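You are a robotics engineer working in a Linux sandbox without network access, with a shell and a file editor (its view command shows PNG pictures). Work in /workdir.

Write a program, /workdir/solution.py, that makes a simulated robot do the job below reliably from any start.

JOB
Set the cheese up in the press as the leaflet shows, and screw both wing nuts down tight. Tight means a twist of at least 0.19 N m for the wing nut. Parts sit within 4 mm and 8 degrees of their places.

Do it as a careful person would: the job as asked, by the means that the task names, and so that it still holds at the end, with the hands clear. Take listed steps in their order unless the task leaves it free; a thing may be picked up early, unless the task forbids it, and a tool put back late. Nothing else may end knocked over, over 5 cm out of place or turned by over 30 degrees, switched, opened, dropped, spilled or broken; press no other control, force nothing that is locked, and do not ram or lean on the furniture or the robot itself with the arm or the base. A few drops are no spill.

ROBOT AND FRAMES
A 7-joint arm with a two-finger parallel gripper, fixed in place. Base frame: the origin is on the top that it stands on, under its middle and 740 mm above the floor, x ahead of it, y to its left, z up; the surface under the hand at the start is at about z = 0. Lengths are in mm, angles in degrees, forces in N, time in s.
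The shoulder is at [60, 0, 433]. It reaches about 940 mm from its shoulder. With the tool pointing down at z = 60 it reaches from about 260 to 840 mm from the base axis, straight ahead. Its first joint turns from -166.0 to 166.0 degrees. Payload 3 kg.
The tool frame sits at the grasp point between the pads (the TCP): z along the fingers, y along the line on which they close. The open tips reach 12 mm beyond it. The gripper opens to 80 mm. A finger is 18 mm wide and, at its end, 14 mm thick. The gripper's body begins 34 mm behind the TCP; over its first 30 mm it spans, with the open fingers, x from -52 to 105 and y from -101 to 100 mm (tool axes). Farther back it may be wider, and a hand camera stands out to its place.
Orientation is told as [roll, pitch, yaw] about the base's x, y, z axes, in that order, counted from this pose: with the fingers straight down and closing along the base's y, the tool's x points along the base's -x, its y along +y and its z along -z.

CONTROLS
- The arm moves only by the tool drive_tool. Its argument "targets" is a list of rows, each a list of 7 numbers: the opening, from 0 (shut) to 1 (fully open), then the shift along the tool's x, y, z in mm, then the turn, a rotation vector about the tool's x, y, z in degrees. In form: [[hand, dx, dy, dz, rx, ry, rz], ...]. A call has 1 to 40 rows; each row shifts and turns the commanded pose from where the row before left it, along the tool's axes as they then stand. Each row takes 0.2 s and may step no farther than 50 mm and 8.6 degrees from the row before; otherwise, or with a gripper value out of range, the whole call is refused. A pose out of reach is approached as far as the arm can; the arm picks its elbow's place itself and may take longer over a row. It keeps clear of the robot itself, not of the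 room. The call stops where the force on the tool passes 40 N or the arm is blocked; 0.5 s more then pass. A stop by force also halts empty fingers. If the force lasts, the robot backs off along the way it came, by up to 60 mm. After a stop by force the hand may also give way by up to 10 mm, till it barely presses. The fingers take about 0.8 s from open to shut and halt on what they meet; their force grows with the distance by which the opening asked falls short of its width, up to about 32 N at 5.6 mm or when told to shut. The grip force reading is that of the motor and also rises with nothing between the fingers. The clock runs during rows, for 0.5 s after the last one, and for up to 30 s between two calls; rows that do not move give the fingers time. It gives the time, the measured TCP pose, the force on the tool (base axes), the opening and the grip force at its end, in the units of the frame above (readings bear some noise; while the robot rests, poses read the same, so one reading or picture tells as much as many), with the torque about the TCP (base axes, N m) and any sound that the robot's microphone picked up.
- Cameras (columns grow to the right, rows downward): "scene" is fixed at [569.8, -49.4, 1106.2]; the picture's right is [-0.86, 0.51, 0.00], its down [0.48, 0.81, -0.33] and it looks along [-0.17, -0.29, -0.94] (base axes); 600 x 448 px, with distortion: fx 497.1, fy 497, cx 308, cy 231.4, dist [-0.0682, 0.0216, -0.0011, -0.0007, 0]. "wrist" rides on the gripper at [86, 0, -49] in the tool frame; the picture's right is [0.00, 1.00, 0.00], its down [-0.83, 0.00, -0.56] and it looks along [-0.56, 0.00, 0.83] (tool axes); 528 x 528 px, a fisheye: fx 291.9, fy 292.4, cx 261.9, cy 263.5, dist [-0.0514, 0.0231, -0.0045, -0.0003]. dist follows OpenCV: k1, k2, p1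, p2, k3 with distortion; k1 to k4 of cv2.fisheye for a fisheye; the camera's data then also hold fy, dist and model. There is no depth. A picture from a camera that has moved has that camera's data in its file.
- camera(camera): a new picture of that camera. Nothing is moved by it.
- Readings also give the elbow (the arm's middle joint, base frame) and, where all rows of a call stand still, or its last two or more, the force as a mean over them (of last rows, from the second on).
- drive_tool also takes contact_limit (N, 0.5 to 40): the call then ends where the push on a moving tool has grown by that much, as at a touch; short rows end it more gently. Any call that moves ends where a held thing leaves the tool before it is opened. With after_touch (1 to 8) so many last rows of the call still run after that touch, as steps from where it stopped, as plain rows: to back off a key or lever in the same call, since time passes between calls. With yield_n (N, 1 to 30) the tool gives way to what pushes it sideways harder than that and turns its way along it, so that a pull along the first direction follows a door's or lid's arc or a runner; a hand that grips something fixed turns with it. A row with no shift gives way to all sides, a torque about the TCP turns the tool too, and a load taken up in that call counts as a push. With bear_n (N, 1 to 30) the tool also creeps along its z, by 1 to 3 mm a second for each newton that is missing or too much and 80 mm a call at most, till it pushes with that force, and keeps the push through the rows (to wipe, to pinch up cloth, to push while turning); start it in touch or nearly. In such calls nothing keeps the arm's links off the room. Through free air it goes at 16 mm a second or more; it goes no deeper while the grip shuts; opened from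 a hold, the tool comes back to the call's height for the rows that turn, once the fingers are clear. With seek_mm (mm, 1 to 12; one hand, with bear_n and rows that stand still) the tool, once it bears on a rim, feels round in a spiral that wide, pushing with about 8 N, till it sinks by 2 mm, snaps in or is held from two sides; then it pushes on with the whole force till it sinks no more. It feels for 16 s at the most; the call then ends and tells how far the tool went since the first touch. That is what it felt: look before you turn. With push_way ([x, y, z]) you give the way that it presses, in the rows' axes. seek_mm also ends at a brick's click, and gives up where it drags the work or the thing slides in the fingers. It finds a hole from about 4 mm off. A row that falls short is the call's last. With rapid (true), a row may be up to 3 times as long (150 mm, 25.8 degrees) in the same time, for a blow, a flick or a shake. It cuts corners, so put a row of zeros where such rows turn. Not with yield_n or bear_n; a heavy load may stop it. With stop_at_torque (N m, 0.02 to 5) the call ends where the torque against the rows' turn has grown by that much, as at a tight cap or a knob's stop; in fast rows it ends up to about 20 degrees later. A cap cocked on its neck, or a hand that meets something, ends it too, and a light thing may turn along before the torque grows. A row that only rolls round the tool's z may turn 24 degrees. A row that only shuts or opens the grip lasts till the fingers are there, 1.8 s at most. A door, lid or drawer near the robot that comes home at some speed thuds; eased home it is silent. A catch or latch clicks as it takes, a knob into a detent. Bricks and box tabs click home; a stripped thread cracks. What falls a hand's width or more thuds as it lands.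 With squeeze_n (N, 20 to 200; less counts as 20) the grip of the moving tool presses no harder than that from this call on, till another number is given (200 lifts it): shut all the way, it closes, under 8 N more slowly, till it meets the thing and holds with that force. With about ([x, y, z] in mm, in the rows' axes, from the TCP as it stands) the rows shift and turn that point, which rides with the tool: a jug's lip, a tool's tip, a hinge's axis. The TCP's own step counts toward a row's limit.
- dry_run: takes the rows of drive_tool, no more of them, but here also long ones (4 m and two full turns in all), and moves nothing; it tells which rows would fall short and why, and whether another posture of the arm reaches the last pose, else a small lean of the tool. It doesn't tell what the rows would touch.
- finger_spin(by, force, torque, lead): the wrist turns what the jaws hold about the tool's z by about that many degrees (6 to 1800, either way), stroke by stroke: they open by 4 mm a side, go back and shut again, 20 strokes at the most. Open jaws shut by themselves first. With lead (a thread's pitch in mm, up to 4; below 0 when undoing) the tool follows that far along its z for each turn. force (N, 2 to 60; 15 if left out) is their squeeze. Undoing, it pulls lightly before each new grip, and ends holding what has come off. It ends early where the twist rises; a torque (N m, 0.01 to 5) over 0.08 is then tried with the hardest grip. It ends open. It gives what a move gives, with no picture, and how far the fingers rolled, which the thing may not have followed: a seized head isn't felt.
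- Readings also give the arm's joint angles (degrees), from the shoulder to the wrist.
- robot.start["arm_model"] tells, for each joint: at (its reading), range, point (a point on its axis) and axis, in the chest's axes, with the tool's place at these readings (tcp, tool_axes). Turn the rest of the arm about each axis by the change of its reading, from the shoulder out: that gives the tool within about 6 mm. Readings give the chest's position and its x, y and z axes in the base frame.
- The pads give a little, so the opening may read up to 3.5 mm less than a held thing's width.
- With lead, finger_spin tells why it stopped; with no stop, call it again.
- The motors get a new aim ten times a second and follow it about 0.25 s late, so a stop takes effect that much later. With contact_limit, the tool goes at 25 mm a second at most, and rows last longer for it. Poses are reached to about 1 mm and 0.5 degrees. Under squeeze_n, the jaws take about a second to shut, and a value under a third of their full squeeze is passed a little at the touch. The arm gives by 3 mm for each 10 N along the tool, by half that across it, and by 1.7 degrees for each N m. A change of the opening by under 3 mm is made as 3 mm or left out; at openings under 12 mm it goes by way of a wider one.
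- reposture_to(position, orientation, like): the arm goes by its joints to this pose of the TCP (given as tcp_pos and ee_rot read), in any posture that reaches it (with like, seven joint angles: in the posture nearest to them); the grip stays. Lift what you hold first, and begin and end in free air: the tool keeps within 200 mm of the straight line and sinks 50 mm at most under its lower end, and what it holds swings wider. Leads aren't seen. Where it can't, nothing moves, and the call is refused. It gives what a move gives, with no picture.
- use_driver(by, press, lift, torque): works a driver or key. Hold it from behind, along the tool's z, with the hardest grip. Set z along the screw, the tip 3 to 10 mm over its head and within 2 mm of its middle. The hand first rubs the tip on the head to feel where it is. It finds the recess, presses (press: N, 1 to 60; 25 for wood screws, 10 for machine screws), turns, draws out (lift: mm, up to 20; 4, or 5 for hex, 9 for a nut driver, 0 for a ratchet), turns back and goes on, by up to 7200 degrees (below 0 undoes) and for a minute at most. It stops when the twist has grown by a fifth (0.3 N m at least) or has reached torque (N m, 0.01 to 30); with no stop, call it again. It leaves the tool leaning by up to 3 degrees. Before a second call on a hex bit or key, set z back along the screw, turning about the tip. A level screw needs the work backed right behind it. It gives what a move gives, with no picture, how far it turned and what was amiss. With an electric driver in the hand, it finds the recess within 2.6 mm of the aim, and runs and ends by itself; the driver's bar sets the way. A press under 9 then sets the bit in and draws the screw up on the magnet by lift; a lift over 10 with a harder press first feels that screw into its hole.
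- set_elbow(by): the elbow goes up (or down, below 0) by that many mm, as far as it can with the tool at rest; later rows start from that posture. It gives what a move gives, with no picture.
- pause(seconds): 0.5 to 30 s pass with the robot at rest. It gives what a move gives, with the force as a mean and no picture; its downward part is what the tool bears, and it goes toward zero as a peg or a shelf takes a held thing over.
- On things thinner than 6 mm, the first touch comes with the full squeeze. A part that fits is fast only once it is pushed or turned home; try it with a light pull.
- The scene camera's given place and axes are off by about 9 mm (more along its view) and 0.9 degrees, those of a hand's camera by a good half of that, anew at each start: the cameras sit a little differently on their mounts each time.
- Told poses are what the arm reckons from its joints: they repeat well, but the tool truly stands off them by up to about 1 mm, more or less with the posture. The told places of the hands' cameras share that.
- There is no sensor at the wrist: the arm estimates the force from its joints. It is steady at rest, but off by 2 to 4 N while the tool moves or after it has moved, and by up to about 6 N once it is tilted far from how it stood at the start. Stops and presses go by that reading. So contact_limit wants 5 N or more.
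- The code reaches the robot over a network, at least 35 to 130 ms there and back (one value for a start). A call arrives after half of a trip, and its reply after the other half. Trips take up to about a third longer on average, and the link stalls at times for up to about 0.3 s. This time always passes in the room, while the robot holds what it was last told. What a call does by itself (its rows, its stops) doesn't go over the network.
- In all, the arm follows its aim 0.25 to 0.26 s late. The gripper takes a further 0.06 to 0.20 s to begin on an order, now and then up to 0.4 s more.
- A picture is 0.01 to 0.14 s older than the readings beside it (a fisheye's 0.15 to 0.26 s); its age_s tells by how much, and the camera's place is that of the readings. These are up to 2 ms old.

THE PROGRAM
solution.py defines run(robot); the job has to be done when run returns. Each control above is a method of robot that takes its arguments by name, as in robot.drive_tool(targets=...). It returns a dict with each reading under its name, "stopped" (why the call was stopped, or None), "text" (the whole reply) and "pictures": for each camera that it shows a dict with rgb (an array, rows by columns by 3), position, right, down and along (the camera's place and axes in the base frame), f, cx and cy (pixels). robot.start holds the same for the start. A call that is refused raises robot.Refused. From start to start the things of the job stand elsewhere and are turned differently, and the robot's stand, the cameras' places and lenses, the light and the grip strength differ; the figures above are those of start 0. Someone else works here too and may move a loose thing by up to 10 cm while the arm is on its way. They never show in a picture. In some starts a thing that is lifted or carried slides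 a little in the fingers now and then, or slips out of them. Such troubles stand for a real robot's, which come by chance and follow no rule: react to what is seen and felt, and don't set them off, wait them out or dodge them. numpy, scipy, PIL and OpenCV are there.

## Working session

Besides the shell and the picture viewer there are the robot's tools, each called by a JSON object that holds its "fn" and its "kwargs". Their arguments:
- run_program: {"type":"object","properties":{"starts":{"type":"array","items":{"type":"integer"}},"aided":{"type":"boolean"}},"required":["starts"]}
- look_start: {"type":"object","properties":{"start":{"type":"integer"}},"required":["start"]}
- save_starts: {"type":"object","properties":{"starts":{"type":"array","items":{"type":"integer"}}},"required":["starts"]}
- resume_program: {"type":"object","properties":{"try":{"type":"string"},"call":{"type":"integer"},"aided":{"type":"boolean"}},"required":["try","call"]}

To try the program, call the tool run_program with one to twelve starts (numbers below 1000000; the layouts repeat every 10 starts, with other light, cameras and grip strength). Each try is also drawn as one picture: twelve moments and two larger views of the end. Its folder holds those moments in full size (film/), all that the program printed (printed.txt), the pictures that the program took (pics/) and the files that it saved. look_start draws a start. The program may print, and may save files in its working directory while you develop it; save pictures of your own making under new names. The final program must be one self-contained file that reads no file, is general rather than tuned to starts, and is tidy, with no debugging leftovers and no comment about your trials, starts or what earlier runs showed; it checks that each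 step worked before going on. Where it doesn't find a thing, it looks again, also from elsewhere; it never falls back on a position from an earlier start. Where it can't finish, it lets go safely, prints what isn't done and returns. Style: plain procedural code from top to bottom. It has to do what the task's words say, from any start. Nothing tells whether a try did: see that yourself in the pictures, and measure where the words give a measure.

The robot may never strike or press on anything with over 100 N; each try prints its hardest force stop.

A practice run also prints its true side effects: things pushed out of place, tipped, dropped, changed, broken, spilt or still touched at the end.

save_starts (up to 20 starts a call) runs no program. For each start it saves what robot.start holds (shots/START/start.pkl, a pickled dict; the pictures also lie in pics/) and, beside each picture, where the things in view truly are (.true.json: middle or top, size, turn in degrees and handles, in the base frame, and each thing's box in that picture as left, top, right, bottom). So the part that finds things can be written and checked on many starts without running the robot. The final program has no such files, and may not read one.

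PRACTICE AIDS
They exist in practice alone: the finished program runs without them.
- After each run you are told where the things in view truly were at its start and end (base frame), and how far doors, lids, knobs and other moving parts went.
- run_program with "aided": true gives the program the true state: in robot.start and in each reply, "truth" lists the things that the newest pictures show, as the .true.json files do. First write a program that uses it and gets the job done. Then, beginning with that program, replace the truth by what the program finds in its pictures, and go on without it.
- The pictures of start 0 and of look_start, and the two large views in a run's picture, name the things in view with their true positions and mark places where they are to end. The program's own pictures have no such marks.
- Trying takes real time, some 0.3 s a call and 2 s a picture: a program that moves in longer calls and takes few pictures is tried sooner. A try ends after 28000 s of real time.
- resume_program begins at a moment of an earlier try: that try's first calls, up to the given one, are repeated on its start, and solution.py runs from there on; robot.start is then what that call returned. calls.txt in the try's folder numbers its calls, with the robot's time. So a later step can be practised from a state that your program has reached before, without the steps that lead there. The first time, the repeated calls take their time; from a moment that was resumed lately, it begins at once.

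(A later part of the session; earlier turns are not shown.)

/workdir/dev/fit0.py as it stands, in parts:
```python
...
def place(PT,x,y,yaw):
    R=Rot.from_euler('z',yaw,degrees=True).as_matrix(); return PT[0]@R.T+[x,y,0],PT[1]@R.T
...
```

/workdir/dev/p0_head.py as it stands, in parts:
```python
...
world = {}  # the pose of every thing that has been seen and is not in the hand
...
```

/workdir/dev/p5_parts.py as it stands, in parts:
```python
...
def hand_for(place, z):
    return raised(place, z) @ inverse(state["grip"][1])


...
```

```bash
cd /workdir/dev; cat p4_track.py p6_nuts.py p7_run.py
```

```text
# ---------------------------------------------------------------- keeping track

def settle(name, frame):
    """Note an upright thing's new pose; what stands on it has gone along."""
    if name in world:
        frame = spun(kind_of(name), frame, heading(world[name][:3, 0]) - heading(frame[:3, 0]))
        for rider in riders_of(name):
            world[rider] = frame @ inverse(world[name]) @ world[rider]
    world[name] = frame


def recognise(name, views, around, radius):
    frame = find(name, views, around, radius)
    if frame is not None:
        settle(name, frame)
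    return frame is not None


def forget(name):
    if name in world:
        state["lost"][name] = world.pop(name)[:3, 3]


def ground_at(place):
    """The height of what a thing at this place would stand on."""
    for name, top in (("board", BOARD_TOP), ("press", DECK)):
        if name in world and distance_to(name, carry(inverse(world[name]), np.r_[place[:2], 5])) < 0:
            return top
    return 0.0


def on_table(place, margin):
    """Whether a place lies among the things on the table, or at most margin outside them."""
    return cv2.pointPolygonTest(state["table"], tuple(place[:2]), True) > -margin


def look_round(place):
    """Pictures of a place from three sides, each from the lowest spot above it that has room for the arm."""
    distance, bearing = from_shoulder(place)
    views = []
    for turn in (0, 85, 170):
        goals = (posture_for(hand_pose(polar(np.clip(distance, 315, 680), bearing, z), bearing + turn))
                 for z in (210, 250, 290, 330, 380))
        travel(next((q for q in goals if q is not None and clearance(q) > 20), None))
        views.append(look())
    return views


def circle_press():
    """Four pictures from above the press that together show the whole work place."""
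    middle = pose(world["press"][:3, 3], from_shoulder(world["press"][:3, 3])[1])
    views = []
    for yaw, place in ((0, (20, 40, 320)), (-85, (40, 0, 300)), (90, (-40, 20, 290)), (170, (-70, -20, 290))):
        travel(posture_for(middle @ hand_pose(place, yaw)))
        views.append(look())
    return views


def rise_to(height):
    move(raised(state["tool"], max(0, height - state["tool"][2, 3])))


def find_press():
    """Find the press, and by it the wrist camera's true place. Returns the pictures taken round it."""
    hints = [find("press", [view_of(state["robot"].start, camera)], polar(400, 0, 0), 700)
             for camera in ("wrist", "scene")]
    rise_to(320)
    places = [hint[:3, 3] for hint in hints if hint is not None] + [polar(450, way, 0) for way in (-20, 30, -60)]
    for place in places:
        distance, bearing = from_shoulder(place)
        travel(posture_for(hand_pose(polar(np.clip(distance, 400, 550), bearing, 340), bearing)))
        frame = find("press", [look()], place, 400)
        if frame is not None:
            world["press"] = spun("press", frame, wrap(from_shoulder(frame[:3, 3])[1] - heading(frame[:3, 0])))
            views = circle_press()
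            world["press"], share = fit("press", world["press"], views, reaches=(12, 8, 5, 3, 2, 1.5), calibrate=True)
            if share > 0.6:
                return views
            del world["press"]
            state["mount"] = np.eye(4)
    raise Trouble("the press was not found")


def search_board():
    """Look for the peg board and for the springs and nuts on it."""
    press = world["press"][:3, 3]
    bearing = from_shoulder(press)[1]
    places = [world["board"][:3, 3]] if "board" in world else []
    for place in places + [polar(300, bearing + aside, 0) for aside in (40, -40)]:
        views = look_round(place)
        if recognise("board", views, place, 250):
            for name in ("spring 1", "spring 2", "nut 1", "nut 2"):
                recognise(name, views, raised(world["board"], BOARD_TOP)[:3, 3], 90)
            return


def survey():
    """Find the press, the parts and the things to keep clear of."""
    views = find_press()
    for name in ("mould", "follower", "pan", "bar", "board", "leaflet"):
        recognise(name, views, world["press"][:3, 3], 600)
    if "leaflet" not in world:
        recognise("leaflet", [look("scene")], world["press"][:3, 3], 600)
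    if "bar" in world:
        for name in ("cheese 1", "cheese 2"):
            recognise(name, views, world["bar"][:3, 3], 400)
    search_board()
    state["table"] = cv2.convexHull(np.float32([frame[:2, 3] for frame in world.values()]))


def search_for(name):
    """Look for a part where it was last seen, and then all over the table."""
    kind = kind_of(name)
    last = state["lost"].get(name, world.get("board" if kind in ("spring", "nut") else "press", world["press"])[:3, 3])
    bearing = from_shoulder(world["press"][:3, 3])[1]
    places = [polar(distance, bearing + np.degrees(aside / distance), 0)
              for distance in (280, 500, 720) for aside in (-250, 0, 250)]
    for place in [last] + sorted(places, key=lambda other: np.linalg.norm(other - last)):
        views = look_round(place)
        if "board" in world and np.linalg.norm(place - world["board"][:3, 3]) < 200:
            recognise("board", views, world["board"][:3, 3], 140)
        frame = find_fallen(name, views, place, 180)
        if frame is not None:
            foot = frame[:3, 3]
            level = ground_at(foot) if foot[2] < ground_at(foot) + 5 else foot[2]
            world[name] = pose((*foot[:2], level), heading(frame[:3, 0])) if tilt_of(frame) < UPRIGHT else frame
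            return
    raise Trouble(f"the {kind} was not found")


def is_still_there(name):
    """Look at a part from close by and note its pose. A part that has been moved is forgotten."""
    views, was = [look()], world[name]
    if tilt_of(was) > UPRIGHT or not recognise(name, views, was[:3, 3], 140):
        world[name], share = fit_near(name, was, views, (3, 3, 0, 0, 0, 2), pose(was[:3, 3]))
        if share < 0.75 * SURE[kind_of(name)]:
            forget(name)
            return False
    if distance_between(world[name], was) > 7 or angle_between(world[name], was) > 10:
        forget(name)
    return name in world


def press_shift(frame):
    """How far its rods stand from their noted places, with the press at this pose."""
    return np.linalg.norm((frame - world["press"]) * (ROD_X, 0, 0, 1))


def check_press(view):
    """The press's pose as this picture shows it; it has to be where it was noted."""
    frame, share = fit("press", world["press"], [view], (3, 3, 0, 0, 0, 1))
    if share < 0.27 or (share > 0.6 and press_shift(frame) > 5):
        raise Trouble("the press is not seen where it stood")
    return frame if press_shift(frame) < 5 else world["press"]


def locate_press():
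    """Look at the press from all round, and note its pose if it has been moved."""
    was = world["press"]
    frame = find("press", circle_press(), was[:3, 3], 160)
    if frame is None:
        raise Trouble("the press is not seen")
    if press_shift(spun("press", frame, heading(was[:3, 0]) - heading(frame[:3, 0]))) > 1.5:
        settle("press", frame)


# ---------------------------------------------------------------- the wing nuts

PITCH = 1.5
NUT_GRIP = GRIPS["nut"][0]
WINGS_CLEAR = 64.0
FIRST_TURN = 240.0


def winding(place):
    """How far the hand is turned back from pointing away from the shoulder."""
    return wrap(heading(state["tool"][:3, 1]) - 90 - from_shoulder(place)[1] - 60) + 60


def roll(angle, rate, pitch=0.0, **options):
    """Turn the hand about its own axis, clockwise from above. Returns why it stopped, or None."""
    count = int(abs(angle) / rate) + 1
    return drive([[0, 0, pitch * angle / 360 / count, 0, 0, angle / count]] * count, **options)


def leave_nut():
    set_opening(WINGS_CLEAR)
    rise_to(ROD_TOP + 60)


def start_thread(name, place):
    """Set the aimed nut on its rod, turn it into the thread and try it with a light pull."""
    if not feel_to(hand_for(place, ROD_TOP - 8), 0.7):
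        raise Trouble("the nut did not meet its rod")
    roll(FIRST_TURN, 15, bear_n=5)
    if not drive([[0, 0, -0.7, 0, 0, 0]] * 8, contact_limit=7):
        raise Trouble("the nut did not take the thread")
    release()
    world[name] = place @ pose((0, 0, ROD_TOP - 3), -FIRST_TURN)
    leave_nut()


def sight_nut(name):
    """Look at a nut on its rod, note how its wings stand and return the height of its foot."""
    leave_nut()
    place = world[name][:3, 3]
    travel(posture_for(hand_pose(place + (0, 0, 75), from_shoulder(place)[1] + 30) @ pose((-35, 0, 0))))
    view = look()
    check_press(view)
    fits = [fit(name, world[name] @ pose(yaw=turn), [view], (2, 2, 3, 0, 0, 10), (8, 5, 3, 2, 1.5))
            for turn in range(0, 180, 20)]
    frame, share = max(fits, key=lambda found: found[1])
    if share < 0.4:
        raise Trouble("a nut is not seen on its rod")
    if np.linalg.norm(frame[:2, 3] - place[:2]) > 2.5:
        place = frame[:3, 3]
    world[name] = pose(place, heading(frame[:3, 0]))
    return frame[2, 3]


def take_hold(name):
    """Wind the open hand back as far as the wings allow, and shut it on the nut's hub."""
    place = world[name][:3, 3]
    bearing = from_shoulder(place)[1]
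    back = (heading(world[name][:3, 0]) - bearing) % 180
    hand = hand_pose(place + (0, 0, NUT_GRIP), bearing + back)
    set_opening(WINGS_CLEAR)
    roll(winding(place) - back, 24)
    if state["tool"][2, 3] > hand[2, 3] + 10:
        move(raised(hand, 30))
        if feel_to(hand, 5):
            raise Trouble("the fingers met something above a nut")
    move(hand)
    set_opening(0)
    if state["gap"] < 12:
        raise Trouble("the fingers did not close on a nut")


def stroke(name, rate, torque):
    """Turn the gripped nut on to the end of the hand's range. True if the twist stopped it."""
    place, first = world[name][:3, 3], state["tool"][:3, 3]
    before = winding(place)
    stopped = roll(before + 45, rate, PITCH, stop_at_torque=torque)
    turned = before - winding(place)
    state["turned"][name] += turned
    world[name] = raised(world[name], -PITCH * turned / 360) @ pose(yaw=-turned)
    if turned > 150:
        world[name][:2, 3] += 0.5 * ((first + state["tool"][:3, 3]) / 2 - place)[:2]
    return bool(stopped)


def is_tight():
    """Ease off and turn on again, twice: a tight nut stops the hand each time within a few degrees."""
    for _ in range(2):
        roll(-3, 1.5)
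        if not roll(14, 1.0, stop_at_torque=0.42):
            return False
    return True


def run_down(name):
    """Run a nut down quickly, meet its seat slowly and tighten it."""
    take_hold(name)
    for _ in range(30):
        quick = state["turned"][name] + winding(world[name][:3, 3]) + 45 < 1850
        if stroke(name, *((15, 0.55) if quick else (2.5, 0.5))):
            before = winding(world[name][:3, 3])
            if is_tight():
                return
            world[name] = world[name] @ pose(yaw=winding(world[name][:3, 3]) - before)
        if winding(world[name][:3, 3]) < -40:
            take_hold(name)
    raise Trouble("a nut does not come tight")


def screw_down(name):
    """Tighten a nut and see that it has come all the way down; after a mishap, try again."""
    for attempt in range(4):
        try:
            if attempt:
                leave_nut()
                locate_press()
            sight_nut(name)
            run_down(name)
            if sight_nut(name) < SEATS["nut"][0] + 4.5:
                return
            raise Trouble("a nut binds above its seat")
        except Trouble as trouble:
            print(f"Mishap: {trouble}.")
    raise Trouble("a nut could not be screwed down")


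# ---------------------------------------------------------------- the job

STEPS = [(put_in, "pan", "the whey pan between the pins"),
         (put_in, "mould", "the mould in the pan"),
         (put_in, "follower", "the follower on the curd"),
         (put_in, "bar", "the bar over the rods"),
         (put_in, "spring 1", "the first spring on its rod"),
         (put_in, "spring 2", "the second spring on its rod"),
         (put_in, "nut 1", "the first wing nut on its rod"),
         (put_in, "nut 2", "the second wing nut on its rod"),
         (screw_down, "nut 2", "one wing nut tight"),
         (screw_down, "nut 1", "the other wing nut tight")]


def let_go():
    """Stand what is held on the table, or else on what lies under it, and take the open hand up."""
    if state["grip"]:
        with contextlib.suppress(Trouble):
            set_aside()
    if state["grip"]:
        with contextlib.suppress(Trouble):
            set_down(held_height() + 5)
    state["grip"] = None
    set_opening(max(state["opening"], state["gap"] + 16))
    drive(rows_to(raised(state["tool"], 60), 15), contact_limit=15)


def run(robot):
    begin(robot)
    state["turned"] = {"nut 1": FIRST_TURN, "nut 2": FIRST_TURN}
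    left = list(STEPS)
    try:
        survey()
        for step, name, _ in STEPS:
            step(name)
            left.pop(0)
        rise_to(ROD_TOP + 130)
        print("The cheese is set up in the press and both wing nuts are tight.")
    except (Trouble, robot.Refused) as trouble:
        print(f"Stopped: {trouble}. Not done: {'; '.join(words for _, _, words in left) or 'hand clear'}.")
        with contextlib.suppress(Trouble, robot.Refused):
            let_go()
```

```bash
cd /workdir/dev; cat p5_parts.py; cat mk.sh; cat off.py
```

```text
# ---------------------------------------------------------------- picking up

# How high above its foot a part is gripped, and how wide it is there.
GRIPS = {"pan": (17, 3.6), "mould": (76, 4.6), "follower": (48, 37.2), "bar": (19, 41.8),
         "spring": (26, 23.5), "nut": (16, 20.4)}
RIMS = {"pan": 67.2, "mould": 51.0}
WING_SPAN = 51.0
FINGER_ROOM = 23.0


def lies_flat(kind, frame):
    return kind in ("spring", "nut") and tilt_of(frame) > 55


def grasps(kind, frame):
    """The hand poses that suit a part, and its width there.

    They are in line with its axis; on a part that lies flat they lean toward its top, to stand it up.
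    """
    height, width = GRIPS[kind]
    if lies_flat(kind, frame):
        centre = carry(frame, (0, 0, 19))
        centre[2] = max(centre[2], bottom_of(kind, frame) + 17)
        hands = [hand_pose(centre, heading(frame[:3, 2]) + turn, lean) for turn in (0, 180) for lean in (27, -45)]
        if kind == "nut":
            return [hand for hand in hands if hand[:3, 2] @ frame[:3, 2] < 0.1], WING_SPAN
        return hands, width
    if kind in RIMS:
        hands = [hand_pose((0, 0, height) + RIMS[kind] * unit(yaw + side), yaw)
                 for yaw in range(0, 360, 15) for side in (-90, 90)]
    elif kind in ROUND:
        hands = [hand_pose((0, 0, height), yaw) for yaw in range(0, 360, 15)]
    else:
        hands = [hand_pose((0, 0, height) - (38 if kind == "bar" else 0) * unit(yaw), yaw) for yaw in (0, 180)]
    return [frame @ hand for hand in hands], width


def awkward_grasps(kind, frame):
    """Lists of hand poses, the better first, each with a width, that only serve to set a part aside."""
    hands, width = grasps(kind, frame)
    yield hands, width
    if kind == "bar":
        yield [hand @ pose((back, 0, 0)) for hand in hands for back in (-108, 32, 67)], width
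    elif kind in ("spring", "nut"):
        centre = carry(frame, middle_of(kind))
        centre[2] = max(centre[2], bottom_of(kind, frame) + 17)
        widths = {yaw: np.ptp(carry(frame, hull_points(kind)) @ unit(yaw + 90)) for yaw in range(0, 180, 15)}
        for leans, yaw in itertools.product(((0,), (-25, 25), (-45, 45), (-55, 55)), sorted(widths, key=widths.get)):
            yield [hand_pose(centre, yaw + turn, lean) for turn in (0, 180) for lean in leans], widths[yaw] - 8
    else:
        for lean, short in ((15, 0), (23, 0), (31, 0), (35, 4), (42, 6), (50, 6)):
            yield [hand @ pose(pitch=side * lean) @ pose((0, 0, -short)) for hand in hands for side in (-1, 1)], width


def roomiest(hands, opening, ignore, top=90, may_fold=False):
    """The hand pose that leaves most room on its way in, with the joint angles at the top of that way."""
    options = []
    for hand, folded in itertools.product(hands, (False, True)):
        if folded and not (may_fold and from_shoulder(hand[:3, 3])[0] < 380):
            continue
        joints, cost = posture_for(hand, folded), 0.0
        for back in (0, top / 2, top):
            joints = None if joints is None else joints_for(hand @ pose((0, 0, -back)), joints, STRAIGHT)
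            room = np.zeros(1) if joints is None else room_for(joints, opening, ignore)
            if room.min() < 2:
                break
            cost += np.exp(-room / 8).sum() + 0.3 * np.exp(-abs(state["arm"]["range"].T - joints) / 8).sum()
        else:
            options.append((cost + abs(joints - state["joints"]).max() / 400, hand, joints))
    return min(options, key=lambda option: option[0])[1:] if options else None


def easy_grasp(name, frame, spare=0.0):
    """A grasp that suits a part and lifts it freely without folding the arm: pose, joints and width, or None."""
    kind = kind_of(name)
    hands, width = grasps(kind, frame)
    under_stand = distance_to("stand", carry(raised(frame, 70), hull_points(kind))).min() < 15 + spare
    choice = None if under_stand else roomiest(hands, width + FINGER_ROOM + spare, [name])
    return choice and (*choice, width)


def awkward_grasp(name, frame):
    for hands, width in awkward_grasps(kind_of(name), frame):
        choice = roomiest(hands, width + FINGER_ROOM, [name], may_fold=True)
        if choice:
            return (*choice, width)
    raise Trouble(f"the {kind_of(name)} cannot be reached")


def sits_in_hand(view):
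    """Measure how the part lies in the hand; False if it is not seen there as it should be."""
    name, offset = state["grip"]
    frame = guess = view["tool"] @ offset
    spread = (3, 2, 4, 4, 5, 0) if name in RIMS else (4, 1, 4, 0, 6, 1)
    for _ in range(3):
        last = frame
        frame, share = fit_near(name, last, [view], spread, view["tool"], trust=0.09)
        if distance_between(last, frame) < 2.5 and angle_between(last, frame) < 3:
            break
    if kind_of(name) == "nut" and angle_between(guess, frame) < 7:
        slid = shifted(guess, (frame - guess)[:3, 3])
        frame, share = fit_near(name, slid, [view], (2, 1, 2, 0, 0, 1), view["tool"])
    if share < 0.4:
        return False
    state["grip"] = (name, inverse(view["tool"]) @ frame)
    return True


def grip(name):
    """Grip a part after a last look from close by. False if it can only be set aside in that grip."""
    kind = kind_of(name)
    for _ in range(5):
        if name not in world:
            search_for(name)
        was = world[name]
        easy = easy_grasp(name, was)
        hand, joints, width = easy or awkward_grasp(name, was)
        travel(joints)
        if is_still_there(name):
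            break
    else:
        raise Trouble(f"the {kind} does not stay where it is seen")
    hand = world[name] @ inverse(was) @ hand
    set_opening(width + FINGER_ROOM)
    move(hand @ pose((0, 0, -50)))
    if feel_to(hand, 5) and distance_between(state["tool"], hand) > 5:
        raise Trouble(f"the fingers met something above the {kind}")
    set_opening(0)
    offset = inverse(state["tool"]) @ world.pop(name)
    if kind == "spring" and offset[2, 2] > 0:
        offset = offset @ pose(2 * middle_of(kind), roll=180)
    good = bool(easy) and tilt_of(was) < UPRIGHT
    state["grip"] = (name, spun(kind, offset, heading(offset[1]) - 90))
    state["width"] = width if good else max(state["gap"], 4)
    if not holds() or (good and not sits_in_hand(look())):
        release()
        raise Trouble(f"the fingers did not close well on the {kind}")
    return good


def release():
    name, offset = state["grip"]
    world[name], state["grip"] = state["tool"] @ offset, None
    set_opening(state["gap"] + 16)


def upright(frame):
    """A pose at the origin, tipped upright by the shortest way."""
    frame = nudge(np.r_[0, 0, 0, tilt_of(frame) * unit(heading(frame[:3, 2]) - 90)]) @ frame
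    return shifted(frame, -frame[:3, 3])


def landing_hand():
    """The hand's pose with its load on the table at the origin.

    The load is as nearly upright as the hand's bulk allows; if it would fall over then, the hand is upright.
    """
    name, offset = state["grip"]
    plumb = upright(state["tool"] @ DOWN) @ DOWN
    for hand in poses_between(upright(state["tool"] @ offset) @ inverse(offset), plumb, 3):
        load = hand @ offset
        hand = shifted(hand, (*-load[:2, 3], -bottom_of(kind_of(name), load)))
        if tilt_of(load) < 46 and (carry(hand, HAND_BALLS[:, :3])[:, 2] - HAND_BALLS[:, 3]).min() > 3:
            break
    return hand


def way_aside():
    """Hand poses that take the held part, low and straight, to a near free spot where it is easy to grip."""
    name, offset = state["grip"]
    kind, here, landing = kind_of(name), state["tool"] @ offset, landing_hand()
    body, flat = np.vstack([hull_points(kind) * scale for scale in (1, 0.6, 0.2)]), lies_flat(kind, landing @ offset)
    lowest = max(18, 55 - bottom_of(kind, here) if kind in ("spring", "nut") else 0)
    lifts = [raised(state["tool"], lowest + more) for more in (0, 30, 60, 100)] + [state["tool"] @ pose((0, 0, -70))]
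    lifts = [up for up in lifts if tightness_of([up]) < 1]
    steps, best, least = range(-330, 331, 30), None, np.inf
    options = itertools.product(steps, steps, (0, 35, -35, 90, -90))
    for effort, x, y, turn in sorted((np.hypot(x, y) + 3 * abs(turn), x, y, turn) for x, y, turn in options):
        spot = here[:3, 3] * (1, 1, 0) + (x, y, 0)
        distance, bearing = from_shoulder(spot)
        hand = pose(spot, turn) @ landing
        there = hand @ offset if flat else pose(spot, heading((hand @ offset)[:3, 0]))
        if not (290 < distance < 790 and on_table(spot, 10) and room_at(carry(there, body)).min() > 13):
            continue
        is_handy = functools.cache(lambda: all(easy_grasp(name, shifted(there, out * unit(bearing)), spare=8)
                                               for out in (-10, 10)))
        for up in lifts:
            way = [up, raised(hand, bottom_of(kind, up @ offset)), hand, raised(hand, 90)]
            cost = effort + distance_between(state["tool"], up) + 2 * flat * max(0, 420 - distance)
            if cost < least:
                cost += 600 * tightness_of(way, min(0.8, (least - cost) / 600))
            if cost < least and is_handy():
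                best, least = way[:3], cost
    if best is None:
        raise Trouble(f"there is no free spot for the {kind}")
    return best


def set_down(depth):
    """Lower what is held until it stands, let go and draw the hand up."""
    name = state["grip"][0]
    feel_to(raised(state["tool"], -depth), 3)
    release()
    foot = world[name][:3, 3]
    if tilt_of(world[name]) < 46:
        world[name] = pose((*foot[:2], ground_at(foot)), heading(world[name][:3, 0]))
    else:
        forget(name)
    move(raised(state["tool"], 90), 15)


def set_aside():
    """Stand the held part on the table, to grip it anew. If it is still tipped, let it settle on its foot unpressed."""
    up, over, down = way_aside()
    tipped = 25 < tilt_of(down @ state["grip"][1]) < 55
    move(up, 6)
    move(over, 15)
    set_down(distance_between(over, down) + (-3 if tipped else 10))


def pick_up(name):
    """Grip a part well and lift it clear of what is round it."""
    for _ in range(4):
        if grip(name):
            foot = held_height()
            top = max(110 if name == "bar" else 85, SEATS[kind_of(name)][1] + 12 if foot > 20 else 0)
            move(raised(state["tool"], 15), 5)
            return move(raised(state["tool"], max(0, top - foot - 15)), 20)
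        set_aside()
    raise Trouble(f"the {kind_of(name)} cannot be gripped well")


# ---------------------------------------------------------------- putting in place

# From where, in tool axes and counted from the way in, the camera may see the rod's tip beside the part.
LOOKOUTS = {"bar": [(-45, 0, -16), (-10, 65, -16), (-10, -65, -16)],
            "spring": [(-65, 0, -10), (-30, 35, -12), (-30, -35, -12)],
            "nut": [(-65, 0, -12), (-30, 35, -12), (-30, -35, -12)]}


def rod_of(name):
    """The tip, in the press's frame, of the rod that a part is aimed at."""
    return np.array([ROD_X if name.endswith("1") else -ROD_X, 0, ROD_TOP])


def place_of(name, press, z=0.0, turn=0.0):
    """A part's pose at height z over its place in the press, turned against the press by turn."""
    return press @ pose(rod_of(name) * (kind_of(name) in ("spring", "nut"), 0, 0) + (0, 0, z), turn)


def hand_for(place, z):
    return raised(place, z) @ inverse(state["grip"][1])


def held_height():
    return (state["tool"] @ state["grip"][1])[2, 3]


def sight_way_in(name, place, joints):
    """Measure, from close above its place, how the part lies in the hand and where the press or its rod stands."""
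    kind, tips = kind_of(name), []
    for count, offset in enumerate(LOOKOUTS.get(kind, [(0, 0, -12)])):
        lookout = hand_for(place, SEATS[kind][1]) @ pose(offset)
        if not count:
            travel(joints_for(raised(lookout, 15), joints))
        move(lookout)
        view = look()
        if not sits_in_hand(view) or (kind == "nut" and tilt_of(state["tool"] @ state["grip"][1]) > 4):
            raise Trouble(f"the {kind} has turned in the fingers")
        if kind in LOOKOUTS:
            tips.append(fit_near("press", world["press"], [view], (3, 3, 0, 0, 0, 0), near=rod_of(name), trust=0.1))
            if tips[-1][1] > 0.58:
                break
    press, share = max(tips, key=lambda tip: tip[1], default=(None, 0))
    if share > 0.42:
        return press
    check_press(view)
    return world["press"]


def aim(name):
    """Bring the held part exactly above its way in. Returns the pose on the table right under it."""
    kind, press = kind_of(name), world["press"]
    seat, entry = SEATS[kind]
    if kind == "nut":
        turns = [from_shoulder(place_of(name, press)[:3, 3])[1] + 165 - heading(press[:3, 0])]
    else:
        turns = [0] if kind == "bar" else range(0, 360, 15)
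    hands = [hand_for(place_of(name, press, turn=turn), seat) for turn in turns]
    choice = roomiest(hands, GRIPS[kind][1] + 16, [], entry - seat + 30)
    if not choice:
        raise Trouble(f"the hand has no room to put the {kind} in")
    turn = next(turn for turn, hand in zip(turns, hands) if hand is choice[0])
    press = sight_way_in(name, place_of(name, press, turn=turn), choice[1])
    place = place_of(name, press, turn=turn)
    if kind in ("mould", "follower"):
        place[:2, 3] = (place[:2, 3] + world["pan" if kind == "mould" else "mould"][:2, 3]) / 2
    move(hand_for(place, entry + 8))
    move_exactly(hand_for(place, entry))
    return place


def lead_in(name, place):
    """Lower the aimed part to its seat and let it go. Returns where the hand let go."""
    kind = kind_of(name)
    seat = SEATS[kind][0]
    if kind in ("bar", "spring") and feel_to(hand_for(place, ROD_TOP - 8), 1.0):
        raise Trouble(f"the {kind} missed its rod")
    feel_to(hand_for(place, seat + 0.5 if kind == "spring" else seat - 4), 3.0)
    if held_height() > seat + (30 if kind in ("bar", "spring") else 8):
        raise Trouble(f"the {kind} stopped short of its place")
    release()
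    hand = state["tool"]
    move(raised(hand, 110 if kind == "bar" else 100), 20)
    return hand


def accept(name, frame, press):
    """Whether a part that is seen at frame sits in its place. If so, that is noted."""
    kind = kind_of(name)
    place = place_of(name, press, SEATS[kind][0])
    off = frame[:3, 3] - place[:3, 3]
    if np.linalg.norm(off[:2]) > 7 or abs(off[2]) > 11 or tilt_of(frame) > UPRIGHT:
        return False
    level = frame[2, 3] if kind == "nut" else place[2, 3]
    world[name] = world["press"] @ inverse(press) @ pose((*frame[:2, 3], level), heading(frame[:3, 0]))
    return True


def check_seat(name):
    """Look whether a part that has been let go sits in its place."""
    kind = kind_of(name)
    view = look()
    press = check_press(view)
    guess = pose(place_of(name, press, SEATS[kind][0])[:3, 3], heading(world[name][:3, 0]))
    spread = (5, 5, 1, 0, 0, 0) if kind in RIMS else (3, 3, 5, 0, 0, 0) if kind == "spring" else (5, 5, 3, 2, 2, 1)
    frame, share = fit_near(name, guess, [view], spread)
    if share < SURE[kind] or not accept(name, frame, press):
        raise Trouble(f"the {kind} is not seen in its place")


def take_again(hand, held):
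    """Go back to where the hand let a part go, grip it as it was held and lift it a little."""
    if feel_to(hand, 5) and distance_between(state["tool"], hand) > 5:
        raise Trouble(f"the fingers met something above the {held[0]}")
    set_opening(0)
    del world[held[0]]
    state["grip"] = held
    move(raised(hand, 6), 2)


def set_in(name, place):
    """Set the aimed part in. The pan and the mould have play: if they come to stand off their middle, shift them."""
    held, aimed = state["grip"], place
    for allowed in (1.8, 2.2, 2.8):
        hand = lead_in(name, aimed)
        check_seat(name)
        off = (world[name] - place)[:3, 3] * (1, 1, 0)
        if name not in RIMS or np.linalg.norm(off) < allowed:
            return
        take_again(hand, held)
        aimed = shifted(aimed, -off)
        move_exactly(hand_for(aimed, SEATS[name][0] + 6), 2)
    raise Trouble(f"the {name} does not come to its middle")


def back_off():
    """After a mishap: open the fingers if they have lost their hold, and draw the hand up."""
    note(state["robot"].pause(seconds=0.5))
    if state["grip"] and not holds():
        release()
    rise = SEATS[kind_of(state["grip"][0])][1] + 12 - held_height() if state["grip"] else 60
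    if state["grip"] and ground_at(state["tool"][:3, 3]) < DECK:
        rise = 0
    drive(rows_to(raised(state["tool"], np.clip(rise, 0, 90)), 10), contact_limit=20)


def put_in(name):
    """Fetch a part and put it in its place; after a mishap, look for it and try again."""
    for attempt in range(12):
        try:
            if attempt:
                back_off()
                if state["grip"]:
                    set_aside()
                else:
                    forget(name)
                locate_press()
                if name not in world:
                    search_for(name)
                    if name not in RIMS and accept(name, world[name], world["press"]):
                        return
            pick_up(name)
            place = aim(name)
            return start_thread(name, place) if kind_of(name) == "nut" else set_in(name, place)
        except Trouble as trouble:
            print(f"Mishap: {trouble}.")
    raise Trouble(f"the {kind_of(name)} could not be put in its place")


#!/bin/bash
cd /workdir/dev; cat p[0-9]_*.py devhook.py "$@" > ../solution.py; python3 -m py_compile ../solution.py
"""offline helpers"""
import pickle,json,glob,sys,time
import numpy as np
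np.set_printoptions(precision=2,suppress=True,linewidth=200)
for f in sorted(glob.glob('/workdir/dev/p[0-9]_*.py')):
    exec(compile(open(f).read(),f,'exec'))
from mont import mont
NAMES={'press base':'press','whey pan':'pan','cheese mould':'mould','wooden follower':'follower','press bar':'bar','press spring':'spring','wing nut':'nut','peg board':'board','leaflet':'leaflet'}
def truth_world(things):
    W={}
    for o in things:
        n=NAMES.get(o['name'])
        if not n: continue
        if n in('spring','nut'):
            n=n+(' 2' if n+' 1' in W else ' 1')
        W[n]=pose([o['centre'][0],o['centre'][1],o['foot_top_z'][0]],o['yaw'])
    return W
def layout(i):
    W={}
    for k in (i%10,i%10+10):
        for c in ('wrist','scene'):
            w=truth_world(json.load(open(f'/workdir/shots/{k}/pics/000_{c}.true.json'))['things'])
            if c=='scene' or True:
                for n in w:
                    if c=='scene' or n.split()[0] not in('spring','nut'): W[n]=w[n]
    return W
class Fake:
    def __init__(s,i): s.start=pickle.load(open(f'/workdir/shots/{i}/start.pkl','rb'))
def setup(i):
    begin(Fake(i)); world.update(layout(i))
def run_dir(n): return sorted(glob.glob('/workdir/runs/%03d_*'%n))[0] if isinstance(n,int) else n
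def load(n,k,apply=True):
    v=pickle.load(open(run_dir(n)+'/view%03d.pkl'%k,'rb'))
    v['image']=cv2.GaussianBlur(v['rgb'].astype(np.float32),(0,0),0.6); v['k']=k
    if apply:
        world.clear(); world.update(v['world']); state.update(grip=v['grip'],mount=v['mount'],tool=v['tool'],gap=v['gap'],joints=v['joints'])
    return v
def nviews(n): return len(glob.glob(run_dir(n)+'/view*.pkl'))
def fmt(frame):
    return 'p=%s rpy=%s' % (frame[:3, 3], Rotation.from_matrix(frame[:3, :3]).as_euler('xyz', degrees=True))
def draw(v,items=None,sc=1.0,box=None,label=True):
    im=cv2.resize(v['rgb'],None,fx=sc,fy=sc,interpolation=cv2.INTER_CUBIC)
    if items is None:
        items={n:f for n,f in world.items() if n not in('stand','leaflet')}
        if state.get('grip'): items[state['grip'][0]]=v['tool']@state['grip'][1]
    for n,f in items.items():
        e=visible_edges(n,f,v)
        for u in project(v,carry(f,e[:,:3])):
            cv2.circle(im,tuple(int(a) for a in ((u+.5)*sc-.5)*16),12,(0,255,0),-1,cv2.LINE_AA,4)
    if box: im=im[int(box[1]*sc):int(box[3]*sc),int(box[0]*sc):int(box[2]*sc)].copy()
    if label: cv2.putText(im,f"{v['k']} {v['tag']}",(5,im.shape[0]-8),0,0.6,(255,0,0),2)
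    return im
def sheet(n,ks,cols=3,sc=1.0,box=None,overlay=True):
    ims=[]
    for k in ks:
        v=load(n,k); ims.append(draw(v,None if overlay else {},sc,box))
    mont(ims,cols,'/workdir/v/a.png')
if 'arm' not in state: begin(Fake(0))
def survey(i,run=18):
    d='/workdir/runs/%03d_start%d'%(run,i)
    V=[load(d,k) for k in range(nviews(d))]
    T={}
    for v in V:
        for n,f in truth_world(v['truth'] or []).items():
            if kind_of(n) not in('nut','spring') or v['tag']=='board': T[n]=f
    return V,T
```

```bash
cd /workdir/dev; python3 - <<'E'
s=open('p5_parts.py').read()
s=s.replace('''    if kind in ("mould", "follower"):
        place[:2, 3] = (place[:2, 3] + world["pan" if kind == "mould" else "mould"][:2, 3]) / 2
''','''    if kind == "pan":  # hung by its rim, it comes to stand a little toward the hand
        place[:2, 3] -= 0.018 * (hand_for(place, 0) - place)[:2, 3]
    elif kind in ("mould", "follower"):
        place[:2, 3] = (place[:2, 3] + world["pan" if kind == "mould" else "mould"][:2, 3]) / 2
''')
open('p5_parts.py','w').write(s)
E
./mk.sh empty.py; cat devhook.py; awk 'length>120{print FILENAME": "FNR}' p[0-9]_*.py
```

```text
import pickle as _pk, time as _time, os as _os, inspect as _ins, functools as _ft
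np.set_printoptions(precision=1, suppress=True, linewidth=200)
_log = open('log.txt', 'w')
def L(*a):
    print('%6.1f' % (state.get('t') or 0), *a, file=_log, flush=True)
_print = print
def print(*a, **k):
    _print(*a, **k)
    if 'file' not in k: L('PRINT', *a)
def fmt(frame):
    return 'p=%s rpy=%s' % (frame[:3, 3], Rotation.from_matrix(frame[:3, :3]).as_euler('xyz', degrees=True))
NV = [0]; LIMIT = [2400]
_look = look
def look(camera="wrist", tag=""):
    v = _look(camera)
    v['truth'] = state.get('pic_truth')
    e = {k: x for k, x in v.items() if k != 'image'}
    e.update(tag=tag or _ins.stack()[1].function, world=dict(world), grip=state['grip'], mount=state['mount'], t=state.get('t'), joints=state['joints'], call=state.get('calls'),
             state={k: v for k, v in state.items() if k not in ('robot', 'reply', 'pic_truth')})
    v['k'] = NV[0]; NV[0] += 1
    _pk.dump(e, open('view%03d.pkl' % v['k'], 'wb'))
    L('look', v['k'], e['tag'], fmt(v['tool'] @ DOWN), 'gap', v['gap'])
    return v
_view_of = view_of
def view_of(reply, camera):
    state['pic_truth'] = reply.get('truth')
    return _view_of(reply, camera)
_note = note
def note(reply):
    state['t'] = reply['t']; state['reply'] = reply
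    if reply['t'] > LIMIT[0]: raise SystemExit('time limit')
    for l in reply['text'].split('\n'):
        if 'sound' in l or 'heard' in l or 'microphone' in l: L('   SOUND', l)
    return _note(reply)
def show(tag):
    r = state['reply']
    L(f"{tag}: p={r['tcp_pos']} rot={r['ee_rot']} F={r['contact_force']} T={r['torque']} gap={r['finger_gap']} q={np.round(r['joint angles']).astype(int).tolist()}", (r['stopped'] or '')[:90])
NAMES={'press base':'press','whey pan':'pan','cheese mould':'mould','wooden follower':'follower','press bar':'bar','press spring':'spring','wing nut':'nut','peg board':'board','leaflet':'leaflet','small farm cheese':'cheese'}
def true_of(kind, frame, view):
    c = [o for o in view.get('truth') or [] if NAMES.get(o['name']) == kind]
    if not c: return ''
    o = min(c, key=lambda o: np.hypot(o['centre'][0] - frame[0, 3], o['centre'][1] - frame[1, 3]))
    return 'TRUE %s foot %s yaw %s tilt %s' % (o['centre'], o['foot_top_z'][0], o['yaw'], o['tilt'])
_fit = fit
def fit(name, guess, views, *a, **k):
    f, s = _fit(name, guess, views, *a, **k)
    who = _ins.stack()[1].function
    if who not in ('find', 'fit_near', '<listcomp>', 'find_fallen'):
        d = inverse(guess) @ f
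        L('  fit', who, name, 'near' if k.get('near') is not None else '', fmt(f), '%.2f' % s, 'change', fmt(d), true_of(kind_of(name), f, views[0]))
    else: state.setdefault('shares', []).append(round(s, 2))
    return f, s
_fit_near = fit_near
def fit_near(name, guess, views, *a, **k):
    f, s = _fit_near(name, guess, views, *a, **k)
    L('  fit_near', _ins.stack()[1].function, name, fmt(f), '%.2f' % s, 'change', fmt(inverse(guess) @ f), true_of(kind_of(name), f, views[0]))
    return f, s
_find = find
def find(name, views, around, radius):
    state['shares'] = []
    f = _find(name, views, around, radius)
    L('  find', name, radius, 'NONE' if f is None else fmt(f), *state['shares'], '' if f is None else true_of(kind_of(name), f, views[0]))
    return f
_find_fallen = find_fallen
def find_fallen(name, views, around, radius):
    state['shares'] = []
    f = _find_fallen(name, views, around, radius)
    L('  find_fallen', name, radius, 'NONE' if f is None else fmt(f), *state['shares'], '' if f is None else true_of(kind_of(name), f, views[0]))
    return f
_sight_nut = sight_nut
def sight_nut(name):
    state['shares'] = []
    z = _sight_nut(name)
    L('  sight_nut', name, round(z, 1), fmt(world[name]), *state['shares'])
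    return z
_drive = drive
def drive(rows, **o):
    s = _drive(rows, **o)
    if s or o: show('   drive %s %d %s' % (_ins.stack()[1].function, len(rows), o))
    return s
_set_opening = set_opening
def set_opening(w):
    _set_opening(w); show('   opening %.0f' % w)
_travel = travel
def travel(goal):
    _travel(goal); show('   travelled')
_swing = swing
def swing(goal):
    try: _swing(goal)
    except Exception: show('   SWING FAILED to %s' % goal); raise
    if abs(goal - state['joints']).max() > 6: L('      swing off', goal, state['joints'])
def _traced(f):
    @_ft.wraps(f)
    def g(*a, **k):
        L('>', f.__name__, *[x for x in a if isinstance(x, (str, int, float))], state.get('turned') or '')
        return f(*a, **k)
    return g
for _n in 'put_in take_again pick_up grip set_aside set_down aim lead_in check_seat back_off start_thread screw_down run_down stroke is_tight search_for search_board is_still_there let_go locate_press'.split():
    if _n in globals(): globals()[_n] = _traced(globals()[_n])
_way_aside = way_aside
def way_aside():
    w = _way_aside()
    q = state['joints']
    for a, b in zip([state['tool']] + w, w):
        for h in poses_between(a, b, 20)[1:]: q = joints_for(h, q, STRAIGHT)
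    L('  way_aside tight %.2f' % tightness_of(w + [raised(w[-1], 90)]), 'lift %.0f' % distance_between(state['tool'], w[0]), 'to', fmt(w[-1] @ DOWN), 'q', q.round().astype(int).tolist())
    return w
def from_view(robot, path):
    v = _pk.load(open(path, 'rb'))
    world.clear(); world.update(v['world']); state.clear(); state.update(v['state']); state['robot'] = robot
    if 'tcp_pos' in robot.start: note(robot.start)
```

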